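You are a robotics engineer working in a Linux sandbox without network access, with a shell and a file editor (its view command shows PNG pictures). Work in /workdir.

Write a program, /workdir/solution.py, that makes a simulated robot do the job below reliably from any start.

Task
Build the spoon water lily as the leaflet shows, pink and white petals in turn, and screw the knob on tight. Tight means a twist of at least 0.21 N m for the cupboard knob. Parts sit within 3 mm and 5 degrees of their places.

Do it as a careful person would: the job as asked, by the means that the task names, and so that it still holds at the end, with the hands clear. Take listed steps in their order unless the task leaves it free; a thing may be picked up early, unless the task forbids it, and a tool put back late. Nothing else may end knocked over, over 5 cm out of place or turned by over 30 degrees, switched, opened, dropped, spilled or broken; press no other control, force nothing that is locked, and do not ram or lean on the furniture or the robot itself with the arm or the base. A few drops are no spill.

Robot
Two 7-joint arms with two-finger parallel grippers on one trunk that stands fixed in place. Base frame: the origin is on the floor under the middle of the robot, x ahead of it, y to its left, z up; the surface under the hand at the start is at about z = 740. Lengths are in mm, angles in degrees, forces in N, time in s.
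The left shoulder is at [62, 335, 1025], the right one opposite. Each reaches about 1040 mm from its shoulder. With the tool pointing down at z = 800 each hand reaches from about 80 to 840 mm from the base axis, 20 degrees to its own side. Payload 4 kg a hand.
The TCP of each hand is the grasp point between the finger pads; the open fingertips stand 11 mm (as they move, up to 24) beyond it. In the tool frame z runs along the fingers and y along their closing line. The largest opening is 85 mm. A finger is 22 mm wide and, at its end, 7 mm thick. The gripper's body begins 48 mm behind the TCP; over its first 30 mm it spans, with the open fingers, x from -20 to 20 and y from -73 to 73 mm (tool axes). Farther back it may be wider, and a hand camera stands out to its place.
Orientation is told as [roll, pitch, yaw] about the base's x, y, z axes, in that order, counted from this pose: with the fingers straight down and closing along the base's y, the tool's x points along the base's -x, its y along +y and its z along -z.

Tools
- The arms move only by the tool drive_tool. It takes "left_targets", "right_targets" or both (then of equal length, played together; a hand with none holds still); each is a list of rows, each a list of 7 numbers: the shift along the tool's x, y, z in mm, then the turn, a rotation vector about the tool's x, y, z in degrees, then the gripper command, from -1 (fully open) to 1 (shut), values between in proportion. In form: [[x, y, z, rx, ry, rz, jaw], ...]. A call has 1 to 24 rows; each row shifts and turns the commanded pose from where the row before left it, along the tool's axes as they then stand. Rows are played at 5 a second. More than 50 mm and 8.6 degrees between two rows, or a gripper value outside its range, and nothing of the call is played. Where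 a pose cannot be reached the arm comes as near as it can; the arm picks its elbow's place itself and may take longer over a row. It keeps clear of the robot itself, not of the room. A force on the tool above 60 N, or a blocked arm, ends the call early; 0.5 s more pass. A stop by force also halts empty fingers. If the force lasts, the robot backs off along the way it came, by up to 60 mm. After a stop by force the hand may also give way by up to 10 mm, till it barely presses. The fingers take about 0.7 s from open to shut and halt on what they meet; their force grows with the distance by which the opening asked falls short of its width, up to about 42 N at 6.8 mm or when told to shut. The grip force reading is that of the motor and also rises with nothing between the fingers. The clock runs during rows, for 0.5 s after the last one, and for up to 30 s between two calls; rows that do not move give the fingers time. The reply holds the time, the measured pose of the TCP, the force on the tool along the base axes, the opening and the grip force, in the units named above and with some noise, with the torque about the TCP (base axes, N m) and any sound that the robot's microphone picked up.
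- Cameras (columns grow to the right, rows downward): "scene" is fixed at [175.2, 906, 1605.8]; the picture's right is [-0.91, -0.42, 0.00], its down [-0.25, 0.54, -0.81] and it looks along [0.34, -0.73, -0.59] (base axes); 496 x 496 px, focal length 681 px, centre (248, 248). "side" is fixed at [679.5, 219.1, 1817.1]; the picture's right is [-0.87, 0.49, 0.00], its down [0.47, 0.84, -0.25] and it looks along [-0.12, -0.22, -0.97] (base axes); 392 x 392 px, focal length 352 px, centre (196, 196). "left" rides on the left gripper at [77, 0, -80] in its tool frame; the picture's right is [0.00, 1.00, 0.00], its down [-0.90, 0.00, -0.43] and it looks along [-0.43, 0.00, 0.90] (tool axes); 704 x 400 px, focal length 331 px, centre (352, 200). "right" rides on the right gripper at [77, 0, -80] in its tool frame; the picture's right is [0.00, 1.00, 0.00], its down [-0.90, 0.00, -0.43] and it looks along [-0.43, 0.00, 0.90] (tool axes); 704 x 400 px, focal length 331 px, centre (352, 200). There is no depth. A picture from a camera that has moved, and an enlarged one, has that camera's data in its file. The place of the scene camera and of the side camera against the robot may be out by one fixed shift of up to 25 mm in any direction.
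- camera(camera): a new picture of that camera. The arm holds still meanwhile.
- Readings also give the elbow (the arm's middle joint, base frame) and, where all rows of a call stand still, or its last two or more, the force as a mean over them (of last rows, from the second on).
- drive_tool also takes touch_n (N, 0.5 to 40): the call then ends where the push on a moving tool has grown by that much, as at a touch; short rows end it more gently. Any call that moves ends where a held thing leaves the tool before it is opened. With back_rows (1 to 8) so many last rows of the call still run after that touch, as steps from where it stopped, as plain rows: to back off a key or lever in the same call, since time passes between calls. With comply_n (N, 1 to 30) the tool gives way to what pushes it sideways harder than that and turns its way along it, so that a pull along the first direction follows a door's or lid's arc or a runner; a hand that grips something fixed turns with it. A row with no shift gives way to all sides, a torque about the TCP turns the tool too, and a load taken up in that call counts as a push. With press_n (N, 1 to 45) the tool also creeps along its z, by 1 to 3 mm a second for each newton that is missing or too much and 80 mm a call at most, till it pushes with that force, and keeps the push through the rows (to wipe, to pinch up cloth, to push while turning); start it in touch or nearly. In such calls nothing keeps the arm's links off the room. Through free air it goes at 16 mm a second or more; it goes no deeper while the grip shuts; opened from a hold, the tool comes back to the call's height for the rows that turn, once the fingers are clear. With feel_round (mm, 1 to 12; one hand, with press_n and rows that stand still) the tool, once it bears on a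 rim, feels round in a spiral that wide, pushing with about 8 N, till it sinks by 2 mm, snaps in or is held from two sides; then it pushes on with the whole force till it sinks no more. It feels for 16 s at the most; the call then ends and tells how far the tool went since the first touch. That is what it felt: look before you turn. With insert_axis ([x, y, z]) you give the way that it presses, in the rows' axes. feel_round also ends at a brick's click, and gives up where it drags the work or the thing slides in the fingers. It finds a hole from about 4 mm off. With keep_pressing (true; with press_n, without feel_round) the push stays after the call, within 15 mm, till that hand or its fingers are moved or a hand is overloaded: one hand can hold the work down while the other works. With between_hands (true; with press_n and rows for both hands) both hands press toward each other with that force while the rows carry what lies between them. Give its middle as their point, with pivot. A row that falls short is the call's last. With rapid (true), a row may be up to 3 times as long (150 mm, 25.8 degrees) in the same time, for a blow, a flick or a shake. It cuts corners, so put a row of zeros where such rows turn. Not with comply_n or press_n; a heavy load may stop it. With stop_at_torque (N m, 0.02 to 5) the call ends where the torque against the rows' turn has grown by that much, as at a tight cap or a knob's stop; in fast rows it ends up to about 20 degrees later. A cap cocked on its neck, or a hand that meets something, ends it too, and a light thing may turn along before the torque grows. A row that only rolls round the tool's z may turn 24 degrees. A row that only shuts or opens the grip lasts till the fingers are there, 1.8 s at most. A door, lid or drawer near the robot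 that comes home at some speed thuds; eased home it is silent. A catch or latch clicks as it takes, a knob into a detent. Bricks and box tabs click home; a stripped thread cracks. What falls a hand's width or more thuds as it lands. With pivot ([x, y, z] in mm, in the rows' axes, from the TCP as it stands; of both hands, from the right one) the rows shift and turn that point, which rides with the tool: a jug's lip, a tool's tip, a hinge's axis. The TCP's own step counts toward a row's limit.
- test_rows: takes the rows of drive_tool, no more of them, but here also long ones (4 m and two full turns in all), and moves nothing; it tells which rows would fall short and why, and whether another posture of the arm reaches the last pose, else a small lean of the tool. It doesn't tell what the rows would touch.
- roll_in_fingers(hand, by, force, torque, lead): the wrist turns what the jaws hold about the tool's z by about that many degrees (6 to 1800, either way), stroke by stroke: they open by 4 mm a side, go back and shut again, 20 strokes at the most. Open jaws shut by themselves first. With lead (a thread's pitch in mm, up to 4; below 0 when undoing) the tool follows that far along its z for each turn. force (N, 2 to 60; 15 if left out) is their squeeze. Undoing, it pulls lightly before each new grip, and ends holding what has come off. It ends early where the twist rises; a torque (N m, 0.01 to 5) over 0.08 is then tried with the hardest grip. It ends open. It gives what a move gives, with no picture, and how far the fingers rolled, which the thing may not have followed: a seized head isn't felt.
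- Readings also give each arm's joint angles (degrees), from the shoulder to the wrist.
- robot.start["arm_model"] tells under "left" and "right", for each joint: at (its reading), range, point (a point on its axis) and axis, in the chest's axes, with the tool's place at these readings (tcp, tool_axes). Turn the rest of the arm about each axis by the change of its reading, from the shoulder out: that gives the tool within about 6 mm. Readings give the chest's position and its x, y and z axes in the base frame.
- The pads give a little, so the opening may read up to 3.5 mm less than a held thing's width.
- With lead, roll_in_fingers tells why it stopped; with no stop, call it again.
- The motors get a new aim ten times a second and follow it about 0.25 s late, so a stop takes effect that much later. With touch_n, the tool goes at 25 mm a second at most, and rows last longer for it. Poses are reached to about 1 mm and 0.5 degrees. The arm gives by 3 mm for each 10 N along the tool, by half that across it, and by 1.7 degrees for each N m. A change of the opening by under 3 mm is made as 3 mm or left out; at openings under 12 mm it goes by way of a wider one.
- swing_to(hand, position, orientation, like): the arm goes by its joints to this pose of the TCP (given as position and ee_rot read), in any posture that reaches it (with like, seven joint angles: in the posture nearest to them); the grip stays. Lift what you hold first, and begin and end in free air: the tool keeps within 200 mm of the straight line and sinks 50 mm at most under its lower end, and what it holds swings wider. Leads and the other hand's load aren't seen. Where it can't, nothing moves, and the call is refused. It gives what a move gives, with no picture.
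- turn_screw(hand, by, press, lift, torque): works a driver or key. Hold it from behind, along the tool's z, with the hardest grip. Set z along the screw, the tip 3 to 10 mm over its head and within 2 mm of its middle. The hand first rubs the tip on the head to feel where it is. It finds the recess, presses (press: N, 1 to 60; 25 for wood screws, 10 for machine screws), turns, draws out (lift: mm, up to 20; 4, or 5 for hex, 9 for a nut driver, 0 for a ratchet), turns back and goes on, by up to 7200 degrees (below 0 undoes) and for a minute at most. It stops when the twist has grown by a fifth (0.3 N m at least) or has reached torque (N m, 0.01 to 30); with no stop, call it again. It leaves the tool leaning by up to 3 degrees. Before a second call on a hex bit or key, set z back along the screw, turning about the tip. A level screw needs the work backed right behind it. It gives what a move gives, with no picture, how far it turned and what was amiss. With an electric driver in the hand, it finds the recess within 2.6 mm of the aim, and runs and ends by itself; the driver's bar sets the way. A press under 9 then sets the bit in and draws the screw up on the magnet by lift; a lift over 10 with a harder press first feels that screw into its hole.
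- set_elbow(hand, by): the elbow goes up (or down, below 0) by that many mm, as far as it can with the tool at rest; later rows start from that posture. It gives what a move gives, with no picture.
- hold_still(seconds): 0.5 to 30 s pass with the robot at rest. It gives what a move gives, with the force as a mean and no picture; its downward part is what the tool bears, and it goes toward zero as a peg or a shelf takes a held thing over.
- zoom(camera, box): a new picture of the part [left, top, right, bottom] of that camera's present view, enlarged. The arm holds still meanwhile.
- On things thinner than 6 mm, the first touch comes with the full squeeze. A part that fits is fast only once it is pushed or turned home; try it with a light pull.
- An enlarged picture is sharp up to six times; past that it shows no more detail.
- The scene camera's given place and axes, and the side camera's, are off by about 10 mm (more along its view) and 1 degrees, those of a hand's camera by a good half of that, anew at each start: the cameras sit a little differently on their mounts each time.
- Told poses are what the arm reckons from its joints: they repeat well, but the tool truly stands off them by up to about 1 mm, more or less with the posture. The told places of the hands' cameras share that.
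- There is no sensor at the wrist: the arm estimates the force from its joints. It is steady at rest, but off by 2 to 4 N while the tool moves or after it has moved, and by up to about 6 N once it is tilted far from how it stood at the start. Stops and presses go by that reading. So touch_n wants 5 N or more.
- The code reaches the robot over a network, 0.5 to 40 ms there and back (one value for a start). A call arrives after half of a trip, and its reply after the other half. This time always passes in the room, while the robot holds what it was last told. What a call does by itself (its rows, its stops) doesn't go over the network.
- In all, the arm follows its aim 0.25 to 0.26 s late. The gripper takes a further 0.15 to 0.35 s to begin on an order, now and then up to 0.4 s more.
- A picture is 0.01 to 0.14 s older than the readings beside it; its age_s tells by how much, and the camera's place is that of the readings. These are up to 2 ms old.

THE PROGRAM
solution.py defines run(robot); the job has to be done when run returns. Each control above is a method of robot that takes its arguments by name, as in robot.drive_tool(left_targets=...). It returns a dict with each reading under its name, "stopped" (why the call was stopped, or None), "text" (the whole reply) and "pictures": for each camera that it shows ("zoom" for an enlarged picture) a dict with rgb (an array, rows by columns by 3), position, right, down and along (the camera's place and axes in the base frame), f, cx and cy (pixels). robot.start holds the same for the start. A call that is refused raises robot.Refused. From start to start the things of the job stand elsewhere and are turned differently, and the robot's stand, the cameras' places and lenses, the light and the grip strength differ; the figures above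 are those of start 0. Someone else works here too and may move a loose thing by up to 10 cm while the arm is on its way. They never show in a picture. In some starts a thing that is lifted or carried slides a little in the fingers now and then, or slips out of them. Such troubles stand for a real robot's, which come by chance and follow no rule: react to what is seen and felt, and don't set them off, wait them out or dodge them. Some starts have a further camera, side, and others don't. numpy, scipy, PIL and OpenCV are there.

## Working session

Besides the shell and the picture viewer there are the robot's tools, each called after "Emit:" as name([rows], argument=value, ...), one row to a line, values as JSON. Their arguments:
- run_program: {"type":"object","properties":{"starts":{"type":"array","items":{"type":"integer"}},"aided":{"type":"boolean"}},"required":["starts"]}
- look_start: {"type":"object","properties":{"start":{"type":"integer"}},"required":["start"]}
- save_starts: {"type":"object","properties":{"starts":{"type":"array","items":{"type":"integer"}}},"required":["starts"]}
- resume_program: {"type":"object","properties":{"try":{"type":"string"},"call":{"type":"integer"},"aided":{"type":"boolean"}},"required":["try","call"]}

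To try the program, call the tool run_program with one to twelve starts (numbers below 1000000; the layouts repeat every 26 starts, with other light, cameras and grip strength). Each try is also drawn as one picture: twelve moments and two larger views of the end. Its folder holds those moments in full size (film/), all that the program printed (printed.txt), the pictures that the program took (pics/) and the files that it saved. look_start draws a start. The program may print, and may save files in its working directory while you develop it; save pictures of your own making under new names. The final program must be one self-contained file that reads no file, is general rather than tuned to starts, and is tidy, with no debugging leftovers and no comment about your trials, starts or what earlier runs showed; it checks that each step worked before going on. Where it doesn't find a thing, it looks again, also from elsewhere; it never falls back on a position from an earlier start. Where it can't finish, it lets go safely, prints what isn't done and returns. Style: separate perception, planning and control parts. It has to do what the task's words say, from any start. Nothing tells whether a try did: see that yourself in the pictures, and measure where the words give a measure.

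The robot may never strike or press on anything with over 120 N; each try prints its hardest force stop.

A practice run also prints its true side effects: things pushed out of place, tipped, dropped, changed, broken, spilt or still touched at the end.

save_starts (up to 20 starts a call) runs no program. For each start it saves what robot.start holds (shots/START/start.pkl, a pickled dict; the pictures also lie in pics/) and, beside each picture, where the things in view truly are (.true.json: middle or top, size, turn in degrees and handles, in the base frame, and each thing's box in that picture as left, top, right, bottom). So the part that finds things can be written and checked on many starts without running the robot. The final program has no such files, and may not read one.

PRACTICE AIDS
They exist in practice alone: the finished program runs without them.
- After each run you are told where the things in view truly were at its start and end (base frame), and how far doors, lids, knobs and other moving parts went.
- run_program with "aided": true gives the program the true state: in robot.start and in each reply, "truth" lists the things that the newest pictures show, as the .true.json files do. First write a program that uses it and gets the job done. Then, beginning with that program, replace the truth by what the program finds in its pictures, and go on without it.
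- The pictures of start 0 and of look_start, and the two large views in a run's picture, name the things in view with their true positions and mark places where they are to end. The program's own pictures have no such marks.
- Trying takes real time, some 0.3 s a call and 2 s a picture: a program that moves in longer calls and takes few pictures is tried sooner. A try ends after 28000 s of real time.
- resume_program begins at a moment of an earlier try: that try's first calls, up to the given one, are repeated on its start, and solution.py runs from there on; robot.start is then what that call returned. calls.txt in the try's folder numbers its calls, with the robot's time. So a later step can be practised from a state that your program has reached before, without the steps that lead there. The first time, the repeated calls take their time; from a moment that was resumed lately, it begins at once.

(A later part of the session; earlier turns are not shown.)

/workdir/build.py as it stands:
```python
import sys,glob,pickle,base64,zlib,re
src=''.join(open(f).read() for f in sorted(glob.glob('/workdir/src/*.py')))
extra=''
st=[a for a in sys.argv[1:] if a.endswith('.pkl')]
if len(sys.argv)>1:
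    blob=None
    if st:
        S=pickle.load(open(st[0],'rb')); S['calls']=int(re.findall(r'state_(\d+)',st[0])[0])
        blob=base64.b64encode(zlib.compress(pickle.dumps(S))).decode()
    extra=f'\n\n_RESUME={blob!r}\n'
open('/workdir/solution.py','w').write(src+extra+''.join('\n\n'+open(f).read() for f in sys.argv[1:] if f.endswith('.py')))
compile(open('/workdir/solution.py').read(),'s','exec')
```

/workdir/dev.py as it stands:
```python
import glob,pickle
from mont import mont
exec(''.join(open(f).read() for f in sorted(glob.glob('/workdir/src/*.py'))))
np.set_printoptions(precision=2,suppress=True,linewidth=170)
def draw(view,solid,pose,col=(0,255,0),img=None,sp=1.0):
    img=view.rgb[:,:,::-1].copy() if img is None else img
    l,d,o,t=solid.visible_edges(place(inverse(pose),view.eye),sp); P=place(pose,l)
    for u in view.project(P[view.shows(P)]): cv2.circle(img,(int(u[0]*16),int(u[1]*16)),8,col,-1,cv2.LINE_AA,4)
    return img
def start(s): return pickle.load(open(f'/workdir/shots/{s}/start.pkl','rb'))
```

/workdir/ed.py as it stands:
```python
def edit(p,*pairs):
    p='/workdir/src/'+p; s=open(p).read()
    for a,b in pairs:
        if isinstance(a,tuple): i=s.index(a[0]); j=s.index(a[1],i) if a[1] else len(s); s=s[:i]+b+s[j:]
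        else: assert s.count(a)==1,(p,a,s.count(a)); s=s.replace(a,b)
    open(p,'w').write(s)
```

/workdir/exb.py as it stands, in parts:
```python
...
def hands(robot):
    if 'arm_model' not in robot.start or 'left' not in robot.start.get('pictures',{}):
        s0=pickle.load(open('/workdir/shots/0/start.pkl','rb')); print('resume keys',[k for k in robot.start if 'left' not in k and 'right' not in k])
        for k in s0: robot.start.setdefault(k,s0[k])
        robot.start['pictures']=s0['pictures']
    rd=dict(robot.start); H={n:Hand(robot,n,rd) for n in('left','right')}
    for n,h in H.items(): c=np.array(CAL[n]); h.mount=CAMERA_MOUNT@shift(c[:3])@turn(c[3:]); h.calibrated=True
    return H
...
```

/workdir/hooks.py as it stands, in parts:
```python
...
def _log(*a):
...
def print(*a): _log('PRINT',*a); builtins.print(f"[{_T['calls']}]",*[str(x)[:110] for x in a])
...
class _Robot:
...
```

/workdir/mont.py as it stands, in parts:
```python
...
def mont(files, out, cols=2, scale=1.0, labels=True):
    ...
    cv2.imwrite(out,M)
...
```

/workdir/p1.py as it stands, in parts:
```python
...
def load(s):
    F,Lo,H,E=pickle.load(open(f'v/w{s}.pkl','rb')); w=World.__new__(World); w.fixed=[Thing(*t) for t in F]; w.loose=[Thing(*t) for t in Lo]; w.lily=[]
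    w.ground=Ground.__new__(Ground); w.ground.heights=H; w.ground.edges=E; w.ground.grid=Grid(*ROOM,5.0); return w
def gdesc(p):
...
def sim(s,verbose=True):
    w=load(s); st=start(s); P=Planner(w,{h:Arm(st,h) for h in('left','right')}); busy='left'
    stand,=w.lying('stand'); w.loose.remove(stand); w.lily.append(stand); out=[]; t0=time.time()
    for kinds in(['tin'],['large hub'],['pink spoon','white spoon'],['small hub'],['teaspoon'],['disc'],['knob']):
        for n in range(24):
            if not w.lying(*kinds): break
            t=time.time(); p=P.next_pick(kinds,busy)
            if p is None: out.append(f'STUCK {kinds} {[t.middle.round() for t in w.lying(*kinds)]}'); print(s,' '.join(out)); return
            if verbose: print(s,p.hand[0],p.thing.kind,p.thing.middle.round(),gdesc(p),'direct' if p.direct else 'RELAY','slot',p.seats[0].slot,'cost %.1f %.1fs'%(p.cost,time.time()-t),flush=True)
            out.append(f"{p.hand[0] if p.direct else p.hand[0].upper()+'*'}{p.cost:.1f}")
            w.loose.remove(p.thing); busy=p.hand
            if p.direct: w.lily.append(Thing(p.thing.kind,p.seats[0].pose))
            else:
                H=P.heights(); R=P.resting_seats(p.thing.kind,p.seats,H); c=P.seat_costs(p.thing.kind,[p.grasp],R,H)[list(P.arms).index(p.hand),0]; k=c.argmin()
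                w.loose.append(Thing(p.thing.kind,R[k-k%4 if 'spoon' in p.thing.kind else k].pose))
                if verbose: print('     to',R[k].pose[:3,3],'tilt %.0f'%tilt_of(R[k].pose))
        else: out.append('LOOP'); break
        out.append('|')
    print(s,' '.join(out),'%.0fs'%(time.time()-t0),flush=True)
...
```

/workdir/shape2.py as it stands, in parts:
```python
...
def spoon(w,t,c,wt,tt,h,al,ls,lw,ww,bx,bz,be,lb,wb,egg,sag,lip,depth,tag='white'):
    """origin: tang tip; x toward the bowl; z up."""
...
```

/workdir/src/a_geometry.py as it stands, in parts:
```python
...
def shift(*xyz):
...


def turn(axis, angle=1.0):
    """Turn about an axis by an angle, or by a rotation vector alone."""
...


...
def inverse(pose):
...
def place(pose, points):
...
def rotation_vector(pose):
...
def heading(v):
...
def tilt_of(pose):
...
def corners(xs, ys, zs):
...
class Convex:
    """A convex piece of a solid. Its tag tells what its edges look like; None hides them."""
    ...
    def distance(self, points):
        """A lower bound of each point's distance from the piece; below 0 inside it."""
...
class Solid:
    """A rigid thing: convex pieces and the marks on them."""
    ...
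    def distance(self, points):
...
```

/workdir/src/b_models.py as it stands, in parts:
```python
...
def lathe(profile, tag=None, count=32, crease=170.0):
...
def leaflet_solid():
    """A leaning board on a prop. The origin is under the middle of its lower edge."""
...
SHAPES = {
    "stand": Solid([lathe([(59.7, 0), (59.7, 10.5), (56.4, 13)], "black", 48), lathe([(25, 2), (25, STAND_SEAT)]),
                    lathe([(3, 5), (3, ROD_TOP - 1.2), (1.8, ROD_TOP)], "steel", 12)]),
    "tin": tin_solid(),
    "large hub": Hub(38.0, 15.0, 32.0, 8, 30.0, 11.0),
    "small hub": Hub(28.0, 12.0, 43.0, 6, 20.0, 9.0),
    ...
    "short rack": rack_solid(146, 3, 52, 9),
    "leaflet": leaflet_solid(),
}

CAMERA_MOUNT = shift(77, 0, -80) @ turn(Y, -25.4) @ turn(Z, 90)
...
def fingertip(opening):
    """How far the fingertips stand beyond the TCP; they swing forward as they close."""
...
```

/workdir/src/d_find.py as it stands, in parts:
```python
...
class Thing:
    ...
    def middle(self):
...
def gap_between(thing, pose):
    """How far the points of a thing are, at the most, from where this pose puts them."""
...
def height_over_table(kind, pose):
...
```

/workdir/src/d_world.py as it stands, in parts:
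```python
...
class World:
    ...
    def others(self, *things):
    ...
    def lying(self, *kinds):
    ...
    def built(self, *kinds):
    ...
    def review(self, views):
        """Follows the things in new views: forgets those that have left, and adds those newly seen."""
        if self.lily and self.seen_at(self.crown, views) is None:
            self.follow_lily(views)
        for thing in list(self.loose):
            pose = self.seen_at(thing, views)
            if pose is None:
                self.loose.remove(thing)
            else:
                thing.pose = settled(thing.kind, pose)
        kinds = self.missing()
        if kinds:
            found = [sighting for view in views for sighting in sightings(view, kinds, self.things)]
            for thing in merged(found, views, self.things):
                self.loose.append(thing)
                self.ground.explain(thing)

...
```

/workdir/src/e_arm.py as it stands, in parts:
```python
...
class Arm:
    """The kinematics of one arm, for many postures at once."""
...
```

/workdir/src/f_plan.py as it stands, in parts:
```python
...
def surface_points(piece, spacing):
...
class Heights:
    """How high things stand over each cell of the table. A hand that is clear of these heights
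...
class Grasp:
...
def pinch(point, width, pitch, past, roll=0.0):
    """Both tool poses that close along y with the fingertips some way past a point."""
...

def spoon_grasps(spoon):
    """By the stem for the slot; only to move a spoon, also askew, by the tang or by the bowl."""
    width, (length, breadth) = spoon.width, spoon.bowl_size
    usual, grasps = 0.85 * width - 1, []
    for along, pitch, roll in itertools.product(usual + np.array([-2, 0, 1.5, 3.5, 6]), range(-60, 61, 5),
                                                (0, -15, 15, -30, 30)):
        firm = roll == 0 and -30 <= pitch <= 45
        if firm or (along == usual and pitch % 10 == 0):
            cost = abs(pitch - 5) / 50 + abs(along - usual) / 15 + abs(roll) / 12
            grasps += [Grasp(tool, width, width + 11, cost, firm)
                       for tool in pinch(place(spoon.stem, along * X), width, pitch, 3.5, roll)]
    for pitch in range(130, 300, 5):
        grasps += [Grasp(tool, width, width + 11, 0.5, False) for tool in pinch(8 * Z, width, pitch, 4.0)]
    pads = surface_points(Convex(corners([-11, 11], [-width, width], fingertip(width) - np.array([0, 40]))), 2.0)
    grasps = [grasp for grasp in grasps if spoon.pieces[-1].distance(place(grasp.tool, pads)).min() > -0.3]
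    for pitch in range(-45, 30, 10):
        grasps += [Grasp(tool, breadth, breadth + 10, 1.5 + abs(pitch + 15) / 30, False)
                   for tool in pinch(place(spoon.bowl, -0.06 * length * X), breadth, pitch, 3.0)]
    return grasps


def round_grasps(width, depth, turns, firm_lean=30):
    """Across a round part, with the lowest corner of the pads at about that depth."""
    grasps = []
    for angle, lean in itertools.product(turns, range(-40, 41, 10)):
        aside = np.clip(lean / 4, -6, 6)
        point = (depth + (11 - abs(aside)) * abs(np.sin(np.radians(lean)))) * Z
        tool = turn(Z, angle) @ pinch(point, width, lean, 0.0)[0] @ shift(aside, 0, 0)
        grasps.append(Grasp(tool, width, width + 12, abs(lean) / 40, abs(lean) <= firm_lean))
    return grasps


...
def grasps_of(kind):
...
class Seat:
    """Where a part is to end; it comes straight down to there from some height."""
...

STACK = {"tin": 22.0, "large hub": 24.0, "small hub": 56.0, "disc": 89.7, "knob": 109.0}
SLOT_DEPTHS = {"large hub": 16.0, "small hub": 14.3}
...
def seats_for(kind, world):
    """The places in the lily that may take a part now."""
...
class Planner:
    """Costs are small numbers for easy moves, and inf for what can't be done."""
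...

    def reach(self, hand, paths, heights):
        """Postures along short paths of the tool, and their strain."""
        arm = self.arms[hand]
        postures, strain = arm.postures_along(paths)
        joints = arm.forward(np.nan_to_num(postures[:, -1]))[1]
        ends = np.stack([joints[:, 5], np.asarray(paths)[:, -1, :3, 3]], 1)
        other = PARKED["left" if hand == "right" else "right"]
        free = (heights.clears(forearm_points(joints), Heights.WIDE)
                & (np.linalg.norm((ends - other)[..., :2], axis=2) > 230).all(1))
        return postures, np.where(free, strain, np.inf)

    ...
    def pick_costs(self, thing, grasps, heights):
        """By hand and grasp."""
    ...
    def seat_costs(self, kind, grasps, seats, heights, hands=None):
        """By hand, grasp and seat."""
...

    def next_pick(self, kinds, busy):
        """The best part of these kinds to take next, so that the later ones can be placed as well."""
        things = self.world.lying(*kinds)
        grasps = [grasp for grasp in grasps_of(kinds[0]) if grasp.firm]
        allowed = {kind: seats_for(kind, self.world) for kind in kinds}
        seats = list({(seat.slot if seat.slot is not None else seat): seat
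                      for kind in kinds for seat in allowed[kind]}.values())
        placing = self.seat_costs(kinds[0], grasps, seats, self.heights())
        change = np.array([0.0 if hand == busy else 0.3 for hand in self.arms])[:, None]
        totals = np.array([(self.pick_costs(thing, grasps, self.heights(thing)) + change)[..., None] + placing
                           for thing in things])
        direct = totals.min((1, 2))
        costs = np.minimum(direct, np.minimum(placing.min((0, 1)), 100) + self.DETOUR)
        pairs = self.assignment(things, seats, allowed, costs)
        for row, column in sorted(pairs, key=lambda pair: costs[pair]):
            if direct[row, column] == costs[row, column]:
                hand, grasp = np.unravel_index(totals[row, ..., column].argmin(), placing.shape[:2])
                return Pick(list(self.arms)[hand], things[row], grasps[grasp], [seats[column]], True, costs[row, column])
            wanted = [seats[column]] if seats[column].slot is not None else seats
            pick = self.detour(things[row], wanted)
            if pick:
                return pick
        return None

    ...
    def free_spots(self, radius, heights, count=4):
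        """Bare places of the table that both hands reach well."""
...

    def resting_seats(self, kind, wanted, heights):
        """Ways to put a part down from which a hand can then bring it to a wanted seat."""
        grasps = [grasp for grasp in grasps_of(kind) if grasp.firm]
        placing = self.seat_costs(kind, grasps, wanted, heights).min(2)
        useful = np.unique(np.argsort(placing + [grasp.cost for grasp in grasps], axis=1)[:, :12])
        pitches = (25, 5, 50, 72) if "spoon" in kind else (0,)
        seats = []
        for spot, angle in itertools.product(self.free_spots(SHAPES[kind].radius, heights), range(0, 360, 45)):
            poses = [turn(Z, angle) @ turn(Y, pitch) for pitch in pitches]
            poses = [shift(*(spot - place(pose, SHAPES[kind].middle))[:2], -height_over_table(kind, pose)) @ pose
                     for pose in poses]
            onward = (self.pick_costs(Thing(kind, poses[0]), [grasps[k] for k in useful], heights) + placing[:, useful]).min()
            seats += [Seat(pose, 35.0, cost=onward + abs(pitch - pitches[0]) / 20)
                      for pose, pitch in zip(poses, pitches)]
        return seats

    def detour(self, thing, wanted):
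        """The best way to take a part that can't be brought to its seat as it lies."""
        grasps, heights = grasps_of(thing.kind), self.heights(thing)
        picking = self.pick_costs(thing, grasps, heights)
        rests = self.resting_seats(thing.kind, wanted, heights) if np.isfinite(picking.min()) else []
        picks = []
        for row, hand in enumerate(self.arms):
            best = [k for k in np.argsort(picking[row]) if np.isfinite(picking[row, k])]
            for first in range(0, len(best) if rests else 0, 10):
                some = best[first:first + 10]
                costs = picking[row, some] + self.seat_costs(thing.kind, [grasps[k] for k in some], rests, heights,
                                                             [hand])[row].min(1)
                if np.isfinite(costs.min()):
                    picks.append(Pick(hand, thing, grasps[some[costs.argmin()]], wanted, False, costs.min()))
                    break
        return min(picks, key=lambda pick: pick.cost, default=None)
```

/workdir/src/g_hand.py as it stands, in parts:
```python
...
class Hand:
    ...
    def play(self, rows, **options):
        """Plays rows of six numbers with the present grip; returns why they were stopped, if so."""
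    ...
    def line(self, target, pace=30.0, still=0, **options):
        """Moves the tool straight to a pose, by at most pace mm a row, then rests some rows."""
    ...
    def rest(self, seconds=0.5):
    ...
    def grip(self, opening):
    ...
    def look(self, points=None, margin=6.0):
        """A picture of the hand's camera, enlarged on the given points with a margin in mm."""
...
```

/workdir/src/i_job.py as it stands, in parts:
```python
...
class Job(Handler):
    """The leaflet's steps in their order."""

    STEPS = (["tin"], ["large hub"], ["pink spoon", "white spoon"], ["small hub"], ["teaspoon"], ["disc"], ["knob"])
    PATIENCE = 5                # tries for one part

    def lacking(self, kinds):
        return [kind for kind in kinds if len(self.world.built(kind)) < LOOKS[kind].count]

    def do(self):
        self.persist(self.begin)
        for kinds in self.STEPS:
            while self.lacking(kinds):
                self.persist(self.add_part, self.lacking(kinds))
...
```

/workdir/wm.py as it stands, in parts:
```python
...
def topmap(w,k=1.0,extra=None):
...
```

View /workdir/v/m.jpg

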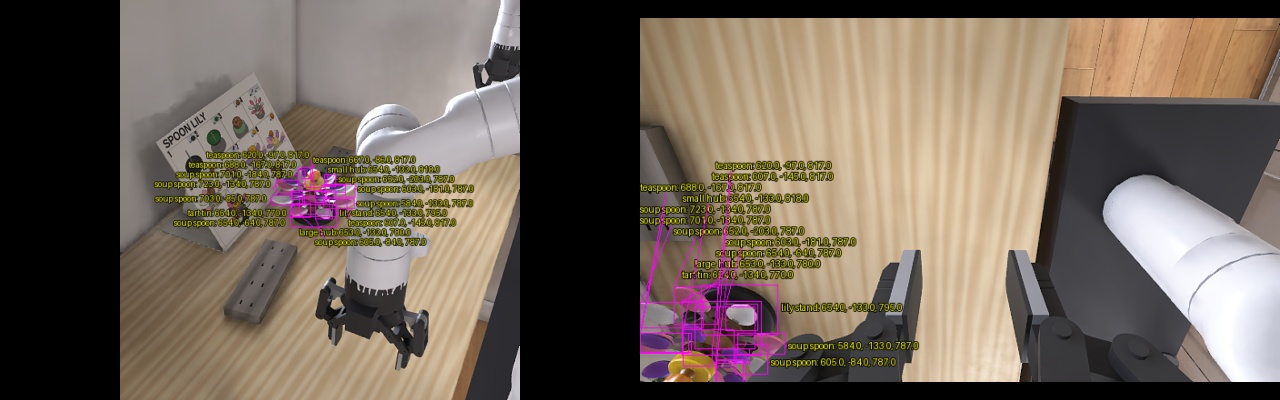

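View /workdir/v/m2.jpg

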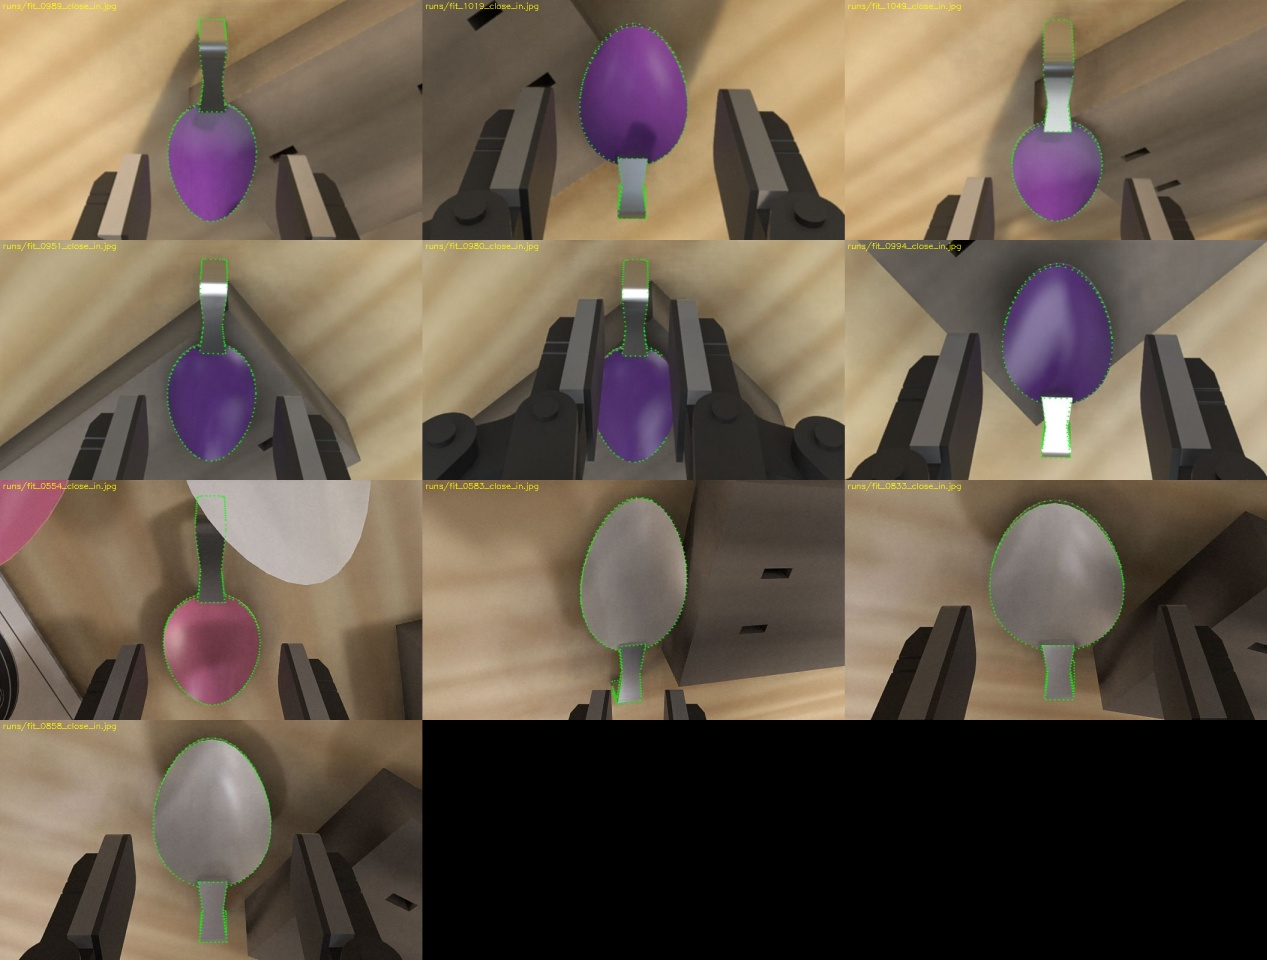

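```bash
cd /workdir && sed -n '/^\[530/,/^\[582/p' runs/031_start3/log.txt | cut -c1-170 | tail -4; cat > x1.py <<'EOF'
def run(robot):
    j=Job(_Robot(robot)); h=j.hands['right']; j.hand=h; h.rest(1.0)
    A=h.pose; yaw=lambda:rotation_vector(inverse(A)@h.pose)[2]
    def show(t): _log(t,'yaw %.1f twist %.3f'%(yaw(),h.twist),h.force,h.opening)
    show('start')
    for k in range(3): h.rest(1.0); show('rest')
    for st in (0.25,0.15,0.08):
        r=h.play([[0,0,0,0,0,1]]*8,stop_at_torque=st); show(f'free {st} {bool(r)}')
    out=[]
    for sg in (-1,1,-1):
        for k in range(8): h.play([[0,0,0,0,0,sg*.7]]+[[0]*6]*3); out.append('%.1f:%.2f'%(yaw(),h.twist))
    _log('free steps',' '.join(out))
    h.line(A,still=3); show('back'); h.grip(0); h.rest(1); show('gripped')
    v=h.look(); cv2.imwrite('a.png',v.rgb[:,:,::-1]); out=[]
    for k in range(24): h.play([[0,0,0,0,0,.5]]+[[0]*6]*3); out.append('%.1f:%.2f'%(yaw(),h.twist))
    _log('gripped steps',' '.join(out)); v=h.look(); cv2.imwrite('b.png',v.rgb[:,:,::-1])
    h.grip(45); h.rest(1); show('open'); h.rest(1); show('open'); h.grip(0); h.rest(1); show('gripped'); out=[]
    for k in range(30): h.play([[0,0,0,0,0,-.5 if k<14 else -2]]+[[0]*6]*3); out.append('%.1f:%.2f'%(yaw(),h.twist))
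    _log('undo steps',' '.join(out)); v=h.look(); cv2.imwrite('c.png',v.rgb[:,:,::-1]); h.grip(45); h.rest(1); show('open')
EOF
python build.py hooks.py x1.py runs/031_start2/state_1419.pkl
```

```text
[530 736s] PRINT Trying again: a move was stopped: stopped in row 3 (left hand): the held thing left the tool; the commanded pose is now the measured one.
[532 737s]    call drive_tool {} stopped: stopped in row 1 (left hand): the held thing left the tool {'stopped in row 1 (left hand)': 'the held thing left the tool; the c
[532 738s] PRINT Trying again: a move was stopped: stopped in row 1 (left hand): the held thing left the tool; the commanded pose is now the measured one.
[582 777s]    survey missing []  cpu8
```

Emit:
resume_program(try="031_start2", call=1453)

```text
start 2: the program ran to its end; ended at 2312 s after 101 calls; force stops 0; side effects: none; picture: runs/032_start2/film.png
truly, at the start (base frame, mm): lily stand middle [659.0, -71.0, 795.0], turned -118.0 degrees; tart tin middle [523.0, -287.0, 748.0], turned -90.0 degrees; large hub middle [697.0, -465.0, 756.0], turned 25.0 degrees; soup spoon middle [605.0, 354.0, 743.0], turned -7.0 degrees; soup spoon middle [781.0, 222.0, 743.0], turned -26.0 degrees; soup spoon middle [698.0, 305.0, 743.0], turned -89.0 degrees; soup spoon middle [693.0, 61.0, 743.0], turned 68.0 degrees; soup spoon middle [833.0, 288.0, 743.0], turned 61.0 degrees; soup spoon middle [344.0, 362.0, 743.0], turned -61.0 degrees; soup spoon middle [648.0, 181.0, 767.0], turned -8.0 degrees; soup spoon middle [461.0, 92.0, 743.0], turned -148.0 degrees; small hub middle [551.0, -419.0, 761.0], turned 43.0 degrees; teaspoon middle [369.0, 17.0, 742.0], turned -82.0 degrees; teaspoon middle [479.0, -132.0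, 742.0], turned 132.0 degrees; teaspoon middle [710.0, -213.0, 760.0], turned -106.0 degrees; teaspoon middle [926.0, -342.0, 742.0], turned -126.0 degrees
truly, at the end (base frame, mm): lily stand middle [659.0, -71.0, 795.0], turned -118.0 degrees; tart tin middle [658.0, -72.0, 770.0], turned -91.0 degrees; large hub middle [659.0, -71.0, 780.0], turned 0.0 degrees; soup spoon middle [728.0, -71.0, 787.0], turned 0.0 degrees; soup spoon middle [708.0, -120.0, 787.0], turned -45.0 degrees; soup spoon middle [658.0, -1.0, 787.0], turned 90.0 degrees; soup spoon middle [610.0, -121.0, 787.0], turned -135.0 degrees; soup spoon middle [660.0, -140.0, 787.0], turned -90.0 degrees; soup spoon middle [610.0, -22.0, 787.0], turned 135.0 degrees; soup spoon middle [589.0, -71.0, 787.0], turned -180.0 degrees; soup spoon middle [707.0, -21.0, 787.0], turned 45.0 degrees; small hub middle [658.0, -71.0, 818.0], turned 151.0 degrees; teaspoon middle [616.0, -96.0, 817.0], turned -149.0 degrees; teaspoon middle [701.0, -95.0, 817.0], turned -29.0 degrees; teaspoon middle [700.0, -46.0, 817.0], turned 31.0 degrees; teaspoon middle [658.0, -22.0, 817.0], turned 91.0 degrees
```

```bash
cd /workdir; d=$(ls -d runs/* | tail -1); echo $d; grep -v " call " $d/log.txt | cut -c1-500 | head -32; python mont.py v/m.jpg 3 0.6 $d/a.png $d/b.png $d/c.png
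```

```text
runs/032_start2
[1420 2182s] start yaw 0.0 twist 0.148 [ 0.1  1.4 -0.2] 46.7
[1421 2184s] rest yaw 0.0 twist 0.157 [ 0.1  1.6 -0.3] 46.7
[1422 2185s] rest yaw 0.0 twist 0.138 [ 0.1  1.4 -0.3] 46.7
[1423 2186s] rest yaw 0.0 twist 0.138 [ 0.2  1.5 -0.3] 46.7
[1424 2189s] free 0.25 False yaw 7.9 twist 0.223 [-0.5  1.3  0. ] 46.7
[1425 2191s] free 0.15 False yaw 15.9 twist 0.116 [1.  0.1 0.3] 46.7
[1426 2193s] free 0.08 False yaw 24.0 twist 0.209 [-0.2  0.6  0.5] 46.7
[1450 2224s] free steps 23.4:0.24 22.6:0.29 22.1:0.28 21.2:0.23 20.4:0.16 19.9:0.16 19.0:0.18 18.5:0.16 19.0:0.17 19.8:0.22 20.3:0.19 21.2:0.16 21.7:0.14 22.6:0.19 23.1:0.16 23.9:0.09 23.4:0.11 22.6:0.22 22.1:0.24 21.2:0.27 20.7:0.23 19.8:0.23 18.9:0.21 18.5:0.18
[1451 2226s] back yaw -0.2 twist 0.168 [0.6 1.5 0.1] 46.7
[1453 2229s] gripped yaw -0.2 twist 0.192 [0.6 3.3 0.6] 30.7
[1479 2261s] gripped steps 0.0:0.06 0.4:-0.04 1.1:-0.01 1.4:-0.07 2.1:-0.02 2.3:-0.08 3.0:-0.04 3.6:-0.09 3.9:-0.01 4.5:-0.07 4.8:-0.08 5.4:-0.06 6.0:-0.08 6.6:-0.07 6.9:-0.01 7.4:-0.08 8.0:-0.13 8.3:-0.03 8.9:-0.08 9.4:-0.15 10.0:-0.16 10.2:-0.02 10.9:-0.05 11.4:-0.09
[1483 2265s] open yaw 11.9 twist 0.165 [0.9 1.1 0.3] 44.7
[1484 2266s] open yaw 11.9 twist 0.164 [0.8 1.3 0.3] 44.7
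[1486 2269s] gripped yaw 11.9 twist 0.174 [1.3 1.1 0.5] 30.7
[1516 2308s] undo steps 11.7:0.27 11.3:0.35 10.6:0.32 10.3:0.33 9.5:0.33 9.2:0.31 8.6:0.28 8.3:0.39 7.6:0.25 7.3:0.21 6.6:0.28 6.3:0.35 5.6:0.22 5.3:0.25 3.3:0.27 1.2:0.31 -0.9:0.29 -2.8:0.28 -5.0:0.31 -6.9:0.26 -8.9:0.27 -10.8:0.30 -12.8:0.26 -14.8:0.25 -16.9:0.29 -18.9:0.25 -21.1:0.19 -23.2:0.15 -25.2:0.29 -27.2:0.28
[1520 2312s] open yaw -27.1 twist 0.240 [1.3 1.3 0.8] 44.7
```

View /workdir/v/m.jpg

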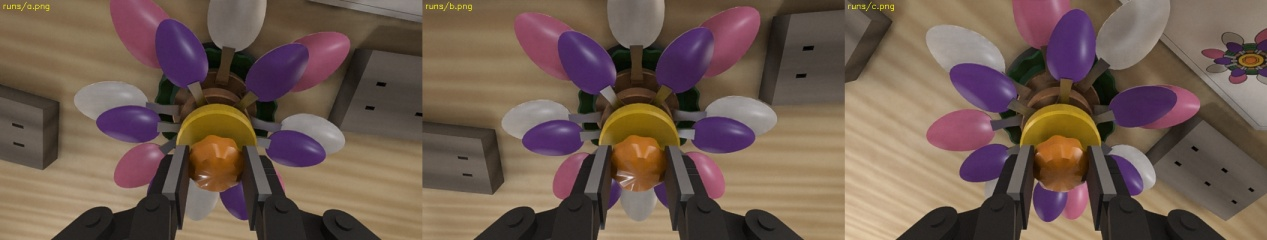

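```bash
cd /workdir
python - <<'EOF'
from ed import edit
edit('b_models.py',('''    "leaflet": leaflet_solid(),
''','''    "leaflet": leaflet_solid(),
    "finished lily": Solid([lathe([(112, 0), (112, 70), (26, 130)])]),
'''))
edit('d_world.py',('''            else:
                thing.pose = settled''','''            elif gap_between(thing, pose) > 4:
                thing.pose = settled'''))
edit('f_plan.py',
(('def spoon_grasps(spoon):','def round_grasps'),'''def spoon_grasps(spoon):
    """By the stem for the slot; only to move a spoon, also askew, by the bend, the tang or the bowl."""
    width, (length, breadth) = spoon.width, spoon.bowl_size
    usual, opening, grasps = 0.85 * width - 1, width + 8, []
    for along, pitch, roll in itertools.product(usual + np.array([-2, 0, 1.5, 3.5, 6]), range(-60, 61, 5),
                                                (0, -15, 15, -30, 30)):
        firm = roll == 0 and -30 <= pitch <= 45
        if firm or (along == usual and pitch % 10 == 0):
            cost = abs(pitch - 5) / 50 + abs(along - usual) / 15 + abs(roll) / 12
            grasps += [Grasp(tool, width, opening, cost, firm)
                       for tool in pinch(place(spoon.stem, along * X), width, pitch, 3.5, roll)]
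    for along, pitch, roll in itertools.product((-5, 0), range(-70, 61, 10), (0, -20, 20)):
        grasps += [Grasp(tool, width, opening, 0.4 + abs(pitch) / 100 + abs(roll) / 12, False)
                   for tool in pinch(place(spoon.stem, along * X), width, pitch, 5.0, roll)]
    for pitch in range(130, 300, 5):
        grasps += [Grasp(tool, width, opening, 0.5, False) for tool in pinch(8 * Z, width, pitch, 4.0)]
    pads = surface_points(Convex(corners([-11, 11], [-width, width], fingertip(width) - np.array([0, 40]))), 2.0)
    grasps = [grasp for grasp in grasps if spoon.pieces[-1].distance(place(grasp.tool, pads)).min() > -0.3]
    for pitch in range(-45, 30, 10):
        grasps += [Grasp(tool, breadth, breadth + 8, 2.5 + abs(pitch + 15) / 30, False)
                   for tool in pinch(place(spoon.bowl, -0.06 * length * X), breadth, pitch, 5.0)]
    return grasps


'''),
('''    def reach(self, hand, paths, heights):''','''    def final_heights(self, *without):
        """The same, with the lily as large as it will be."""
        return Heights(self.world.ground, [*self.world.others(*without), Thing("finished lily", self.world.lily[0].pose)])

    def reach(self, hand, paths, heights):'''),
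('''    def next_pick(self, kinds, busy):''','''    def clearing_pick(self):
        """A way to move a part aside that the petals would hem in; or None."""
        for thing in self.world.loose:
            if thing.kind in PARTS and np.linalg.norm(thing.middle - self.world.lily[0].middle) < 200:
                grasps = [grasp for grasp in grasps_of(thing.kind) if grasp.firm]
                now, then = (self.pick_costs(thing, grasps, heights(thing)).min()
                             for heights in (self.heights, self.final_heights))
                pick = (then > now + 0.8 or then > 3) and self.detour(thing, [])
                if pick:
                    return pick
        return None

    def next_pick(self, kinds, busy):'''),
(('    def resting_seats(self','    def detour('),'''    def resting_seats(self, kind, wanted, moved=None):
        """Ways to put a part down from which a hand can then bring it to a wanted seat."""
        grasps = [grasp for grasp in grasps_of(kind) if grasp.firm]
        placing = self.seat_costs(kind, grasps, wanted, self.heights(moved)).min(2) if wanted else 0 * self.pick_grid(grasps)
        useful = np.unique(np.argsort(placing + [grasp.cost for grasp in grasps], axis=1)[:, :12])
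        pitches = (25, 5, 50, 72, 88) if "spoon" in kind else (0,)
        heights, seats = self.final_heights(moved), []
        for spot, angle in itertools.product(self.free_spots(SHAPES[kind].radius, heights), range(0, 360, 45)):
            poses = [turn(Z, angle) @ turn(Y, pitch) for pitch in pitches]
            poses = [shift(*(spot - place(pose, SHAPES[kind].middle))[:2], -height_over_table(kind, pose)) @ pose
                     for pose in poses]
            onward = (self.pick_costs(Thing(kind, poses[0]), [grasps[k] for k in useful], heights) + placing[:, useful]).min()
            seats += [Seat(pose, 35.0, cost=onward + abs(pitch - pitches[0]) / 20)
                      for pose, pitch in zip(poses, pitches)]
        return seats

'''.replace(" if wanted else 0 * self.pick_grid(grasps)"," if wanted else np.zeros((2, len(grasps)))")),
('self.resting_seats(thing.kind, wanted, heights)','self.resting_seats(thing.kind, wanted, thing)'),
('''STACK = {''','''STEPS = (["tin"], ["large hub"], ["pink spoon", "white spoon"], ["small hub"], ["teaspoon"], ["disc"], ["knob"])
PARTS = sum(STEPS, [])
STACK = {'''))
s=open('p1.py').read()
s=s.replace("p=P.next_pick(kinds,busy)","p=(w.built('large hub') and P.clearing_pick()) or P.next_pick(kinds,busy)").replace("p.seats[0].slot","p.seats and p.seats[0].slot").replace("P.resting_seats(p.thing.kind,p.seats,H)","P.resting_seats(p.thing.kind,p.seats)").replace("k-k%4","k-k%5").replace("w.lily=[]\n","w.lily=[]; w.held=None\n").replace("""p.hand[0].upper()+'*'}""","""p.hand[0].upper()+('*' if p.seats else '+'+p.thing.kind[0])+('b' if p.grasp.width>20 and 'spoon' in p.thing.kind else '')}""")
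open('p1.py','w').write(s)
EOF
(python p1.py q 0 1 2 3 4 5 7 8 9 10 11 12 > v/pa.txt 2>&1 &  python p1.py q 14 15 16 17 18 19 20 21 22 23 24 25 > v/pb.txt 2>&1; wait); cat v/pa.txt v/pb.txt
```

```text
0 l0.1 | r0.3 | R+k0.0 r0.4 l0.7 l0.7 l0.8 r1.5 l3.1 L*0.8 r0.7 L*3.3 r0.7 | r0.0 | r0.8 r1.2 r1.4 r1.6 R*2.0 r0.6 R*1.7 r0.6 | r0.5 | r0.0 | 21s
1 l0.1 | l0.3 | L+p0.1 R+t0.1 L+k0.0 l0.5 r0.7 r0.4 r0.6 r0.7 l1.2 l1.5 l1.6 | r0.7 | r0.5 r0.5 r0.6 r0.6 r0.7 R*1.5 r0.7 | r0.0 | r0.0 | 18s
2 l0.1 | r0.3 | L+p0.1 R+t0.9 r0.4 l0.7 l0.4 l1.2 l2.9 L*1.1 r0.8 L*1.3 r0.8 L*1.5 r0.8 | r0.0 | r0.4 r0.4 r0.5 r0.6 r1.2 R*2.2 r0.6 | r0.3 | r0.0 | 24s
3 l0.1 | r0.3 | L+w0.1 l0.4 l0.4 l0.4 l0.4 l0.7 r0.7 l1.2 l2.4 | r0.3 | r0.4 r0.4 r0.5 r0.5 r1.1 R*1.3 r0.5 | R*0.8 r0.0 | r0.0 | 15s
4 l0.1 | r0.3 | R+p0.1 L+t2.0 L+t0.1 L+t0.1 R+k0.0 r0.4 l0.7 l0.4 l0.4 l0.4 l1.0 L*0.9 l0.4 L*1.0 l0.4 | r0.4 | r0.4 r0.6 r0.6 r0.6 l0.7 R*4.5 r0.6 | r0.3 | r0.0 | 27s
5 l0.1 | r0.6 | L+t0.1 L+p0.5 R+k0.5 r0.4 r0.4 l0.7 l0.4 l0.4 l1.1 l1.6 L*1.8 r1.4 | r0.3 | r0.4 r0.6 r1.9 r2.2 STUCK ['teaspoon'] [array([ 784., -304.,  762.]), array([758.,  15., 742.])]
7 l0.1 | r0.6 | L+t0.9 R+t0.3 L+k0.0 L+w0.1 l0.4 l0.4 l0.4 l0.4 l0.4 l0.4 l0.5 l1.2 | r0.6 | r0.5 r0.5 r0.7 l0.8 r1.8 R*1.2 l0.8 | r0.8 | l0.3 | 18s
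8 l0.1 | r0.3 | R+t0.8 L+t0.8 L+p0.5 l0.4 l0.4 l0.4 l0.5 l0.7 l1.1 l1.1 STUCK ['pink spoon', 'white spoon'] [array([738., 355., 760.])]
9 l0.2 | r0.3 | L+w0.1 R+t0.3 R+t0.1 r0.6 r0.6 l0.7 l0.4 l0.4 l0.4 l0.4 STUCK ['pink spoon', 'white spoon'] [array([673., 171., 747.])]
10 l0.1 | r0.3 | R+t0.1 r0.4 r0.4 r0.4 l0.7 l0.4 l0.4 r1.1 l2.6 | r0.3 | r0.4 r0.5 r0.8 r1.0 r3.5 R*2.5 r0.8 | | r0.0 | 15s
11 l0.1 | l0.3 | R+t0.5 L+p0.1 L+p1.8 l0.4 l0.4 l0.4 l0.6 l1.9 l2.0 l2.1 l2.4 | r1.5 | l0.7 l0.4 l1.6 R*b5.6 l1.9 R*b11.6 r9.1 STUCK ['teaspoon'] [array([ 638., -305.,  743.])]
12 r0.4 | r0.0 | L+w0.1 L+t0.2 l0.6 l0.7 r0.7 r0.5 r0.5 r1.0 l1.9 L*1.8 r0.7 | r0.0 | r0.4 r0.6 r0.6 r1.0 r1.8 R*3.4 r0.6 | r0.3 | r0.0 | 22s
14 l0.1 | r0.6 | L+w0.1 R+t1.3 R+t0.1 r0.4 r0.4 r0.5 r0.5 l0.9 l1.2 l1.8 r2.0 | r0.0 | r0.4 r0.5 r0.7 R*1.3 r0.4 R*1.7 r0.5 R*b3.8 r0.6 | r0.5 | r0.0 | 19s
15 l0.1 | r0.8 | L+p0.1 L+k0.0 l0.4 l0.4 l0.4 l0.4 l0.5 l1.1 r1.3 L*1.0 l0.5 | r0.3 | r0.4 r0.5 r0.5 r0.5 R*1.6 r0.5 R*5.8 r0.6 | r0.0 | r0.0 | 17s
16 l0.1 | r0.3 | R+tb4.1 r0.4 r0.4 r0.4 r0.5 r0.5 r0.5 l0.9 L*0.8 r0.7 | r0.0 | r0.4 r0.4 r0.6 r1.4 r1.5 R*1.9 r0.5 | r0.0 | R*0.5 r0.0 | 14s
17 l0.1 | r0.8 | R+t0.1 r0.4 l0.7 l0.4 l0.7 l0.7 l0.8 l2.1 STUCK ['pink spoon', 'white spoon'] [array([699., 231., 743.])]
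18 l0.1 | r0.3 | R+t0.1 L+w0.1 l0.4 l0.4 l0.4 l0.4 r0.8 l1.2 L*0.9 l0.4 L*1.8 l0.6 | r0.3 | r0.5 r0.5 r0.5 r1.8 R*2.1 r0.5 R*2.3 r0.5 | r0.0 | r0.0 | 19s
19 l0.1 | l0.0 | L+t0.1 R+p0.5 R+t0.1 L+w0.1 l0.4 l0.4 l0.4 l0.4 l0.4 l0.5 l1.9 L*1.0 l0.5 | l0.0 | l0.4 l0.5 r0.8 r0.6 r1.9 R*2.2 r0.7 | r0.0 | r0.0 | 25s
20 l0.1 | r0.6 | R+t0.5 R+w0.1 r0.4 r0.5 l0.7 l0.4 l0.5 l0.9 l2.1 L*1.5 r1.1 | r0.1 | r0.4 r0.4 r0.5 r0.8 r1.4 r1.4 | l0.8 | r0.3 | 15s
21 l0.1 | r0.3 | R+t0.1 R+w0.1 L+p0.1 R+tb3.2 r0.4 r0.4 r0.4 r0.4 r0.4 l0.7 l0.4 l0.4 | r0.3 | r0.4 r0.4 r0.5 r0.6 r0.9 STUCK ['teaspoon'] [array([ 607., -279.,  751.])]
22 l0.1 | r0.4 | L+p0.1 R+t1.5 L+t0.1 R+k0.0 r0.4 r0.4 r0.4 r0.7 l0.7 l0.4 l2.4 l2.4 | r1.1 | r0.4 r0.5 r0.5 r0.5 r0.5 R*1.4 l0.9 | r0.3 | r0.0 | 18s
23 l0.1 | r0.3 | L+t0.1 l0.4 l0.4 l0.5 l0.7 l1.0 l1.9 L*b4.5 l0.5 L*1.8 l0.4 | r0.7 | r0.4 r0.5 r0.6 r0.7 l0.8 l0.5 | r0.3 | l0.3 | 16s
24 l0.1 | r0.5 | R+w0.1 L+t0.1 R+t0.4 r0.4 r0.4 r0.6 l0.7 l0.4 l0.4 l2.0 L*1.9 l0.4 | r1.2 | r0.5 r0.6 l0.7 r1.5 L*b3.1 l0.7 r0.9 | r0.0 | r0.1 | 21s
25 l0.1 | r0.3 | L+p0.2 R+t1.0 R+t0.4 r0.4 r0.4 r0.4 r0.5 l0.7 l0.5 l0.9 l1.3 | r0.3 | r0.4 r0.5 r0.5 r0.6 r0.7 R*2.3 r0.7 | r0.3 | r0.0 | 18s
```

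```bash
cd /workdir && python - <<'EOF'
s=open('p1.py').read()
s=s.replace("print(s,' '.join(out)); return","print(s,' '.join(out)); pickle.dump(([(t.kind,t.pose) for t in w.loose],[(t.kind,t.pose) for t in w.lily],kinds),open(f'v/stuck{s}.pkl','wb')); return")
open('p1.py','w').write(s)
EOF
(python p1.py q 5 8 9 >/dev/null & python p1.py q 11 17 21 > /dev/null; wait); cat > sk.py <<'EOF'
from wm import *
def stuck(s):
    w=load(s); Lo,Li,kinds=pickle.load(open(f'v/stuck{s}.pkl','rb')); w.loose=[Thing(*t) for t in Lo]; w.lily=[Thing(*t) for t in Li]
    st=start(s); return w,Planner(w,{h:Arm(st,h) for h in('left','right')}),kinds
if __name__=='__main__':
  ims=[]
  for s in map(int,sys.argv[1:]):
    w,P,kinds=stuck(s)
    for t in w.lying(*kinds):
        G=grasps_of(t.kind); c=P.pick_costs(t,G,P.heights(t)); c0=P.pick_costs(t,G,Heights(w.ground,[])); F=[g for g in G if g.firm]; S=seats_for(t.kind,w)
        print(s,t.kind,t.pose[:3,3].round(),'tilt %.0f'%tilt_of(t.pose),'picks',np.isfinite(c).sum(1),c.min().round(1),'alone',np.isfinite(c0).sum(1),'seats',[(x.slot,round(heading(x.pose[:,0]))) for x in S],P.seat_costs(t.kind,F,S,P.heights()).min((0,1)),'stand',w.lily[0].pose[:2,3].round())
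    t=w.lying(*kinds)[0]; im=topmap(w,1.5,[t.middle for t in w.lying(*kinds)]); c=((1100-t.middle[0]-80)*1.5,(900-t.middle[1]-250)*1.5)
    im=cv2.copyMakeBorder(im,300,300,300,300,cv2.BORDER_CONSTANT); r,q=int(c[0])+300,int(c[1])+300; ims.append(im[r-290:r+290,q-290:q+290])
  mont(ims,'v/m.jpg',3,.75)
EOF
python sk.py 5 8 9 11 17 21
```

```text
5 teaspoon [ 802. -283.  744.] tilt 4 picks [0 0] inf alone [0 0] seats [(0, -75), (3, 105)] [0.4 0.4] stand [676.  -1.]
5 teaspoon [731.  33. 741.] tilt 29 picks [0 0] inf alone [84 82] seats [(0, -75), (3, 105)] [0.4 0.4] stand [676.  -1.]
8 pink spoon [729. 396. 775.] tilt 172 picks [0 0] inf alone [34  0] seats [(7, -45)] [0.4] stand [612.  19.]
9 white spoon [649. 134. 744.] tilt 24 picks [0 0] inf alone [243  86] seats [(3, 135)] [0.4] stand [490. -51.]
11 teaspoon [ 611. -286.  741.] tilt 28 picks [ 46 196] 0.1 alone [ 46 196] seats [(5, 75)] [inf] stand [746. 124.]
17 pink spoon [695. 274. 740.] tilt 24 picks [0 0] inf alone [290  51] seats [(7, -45)] [0.48] stand [696.  75.]
21 teaspoon [ 604. -248.  761.] tilt 167 picks [ 4 26] 0.5 alone [17 39] seats [(2, 120)] [0.4] stand [625. -50.]
```

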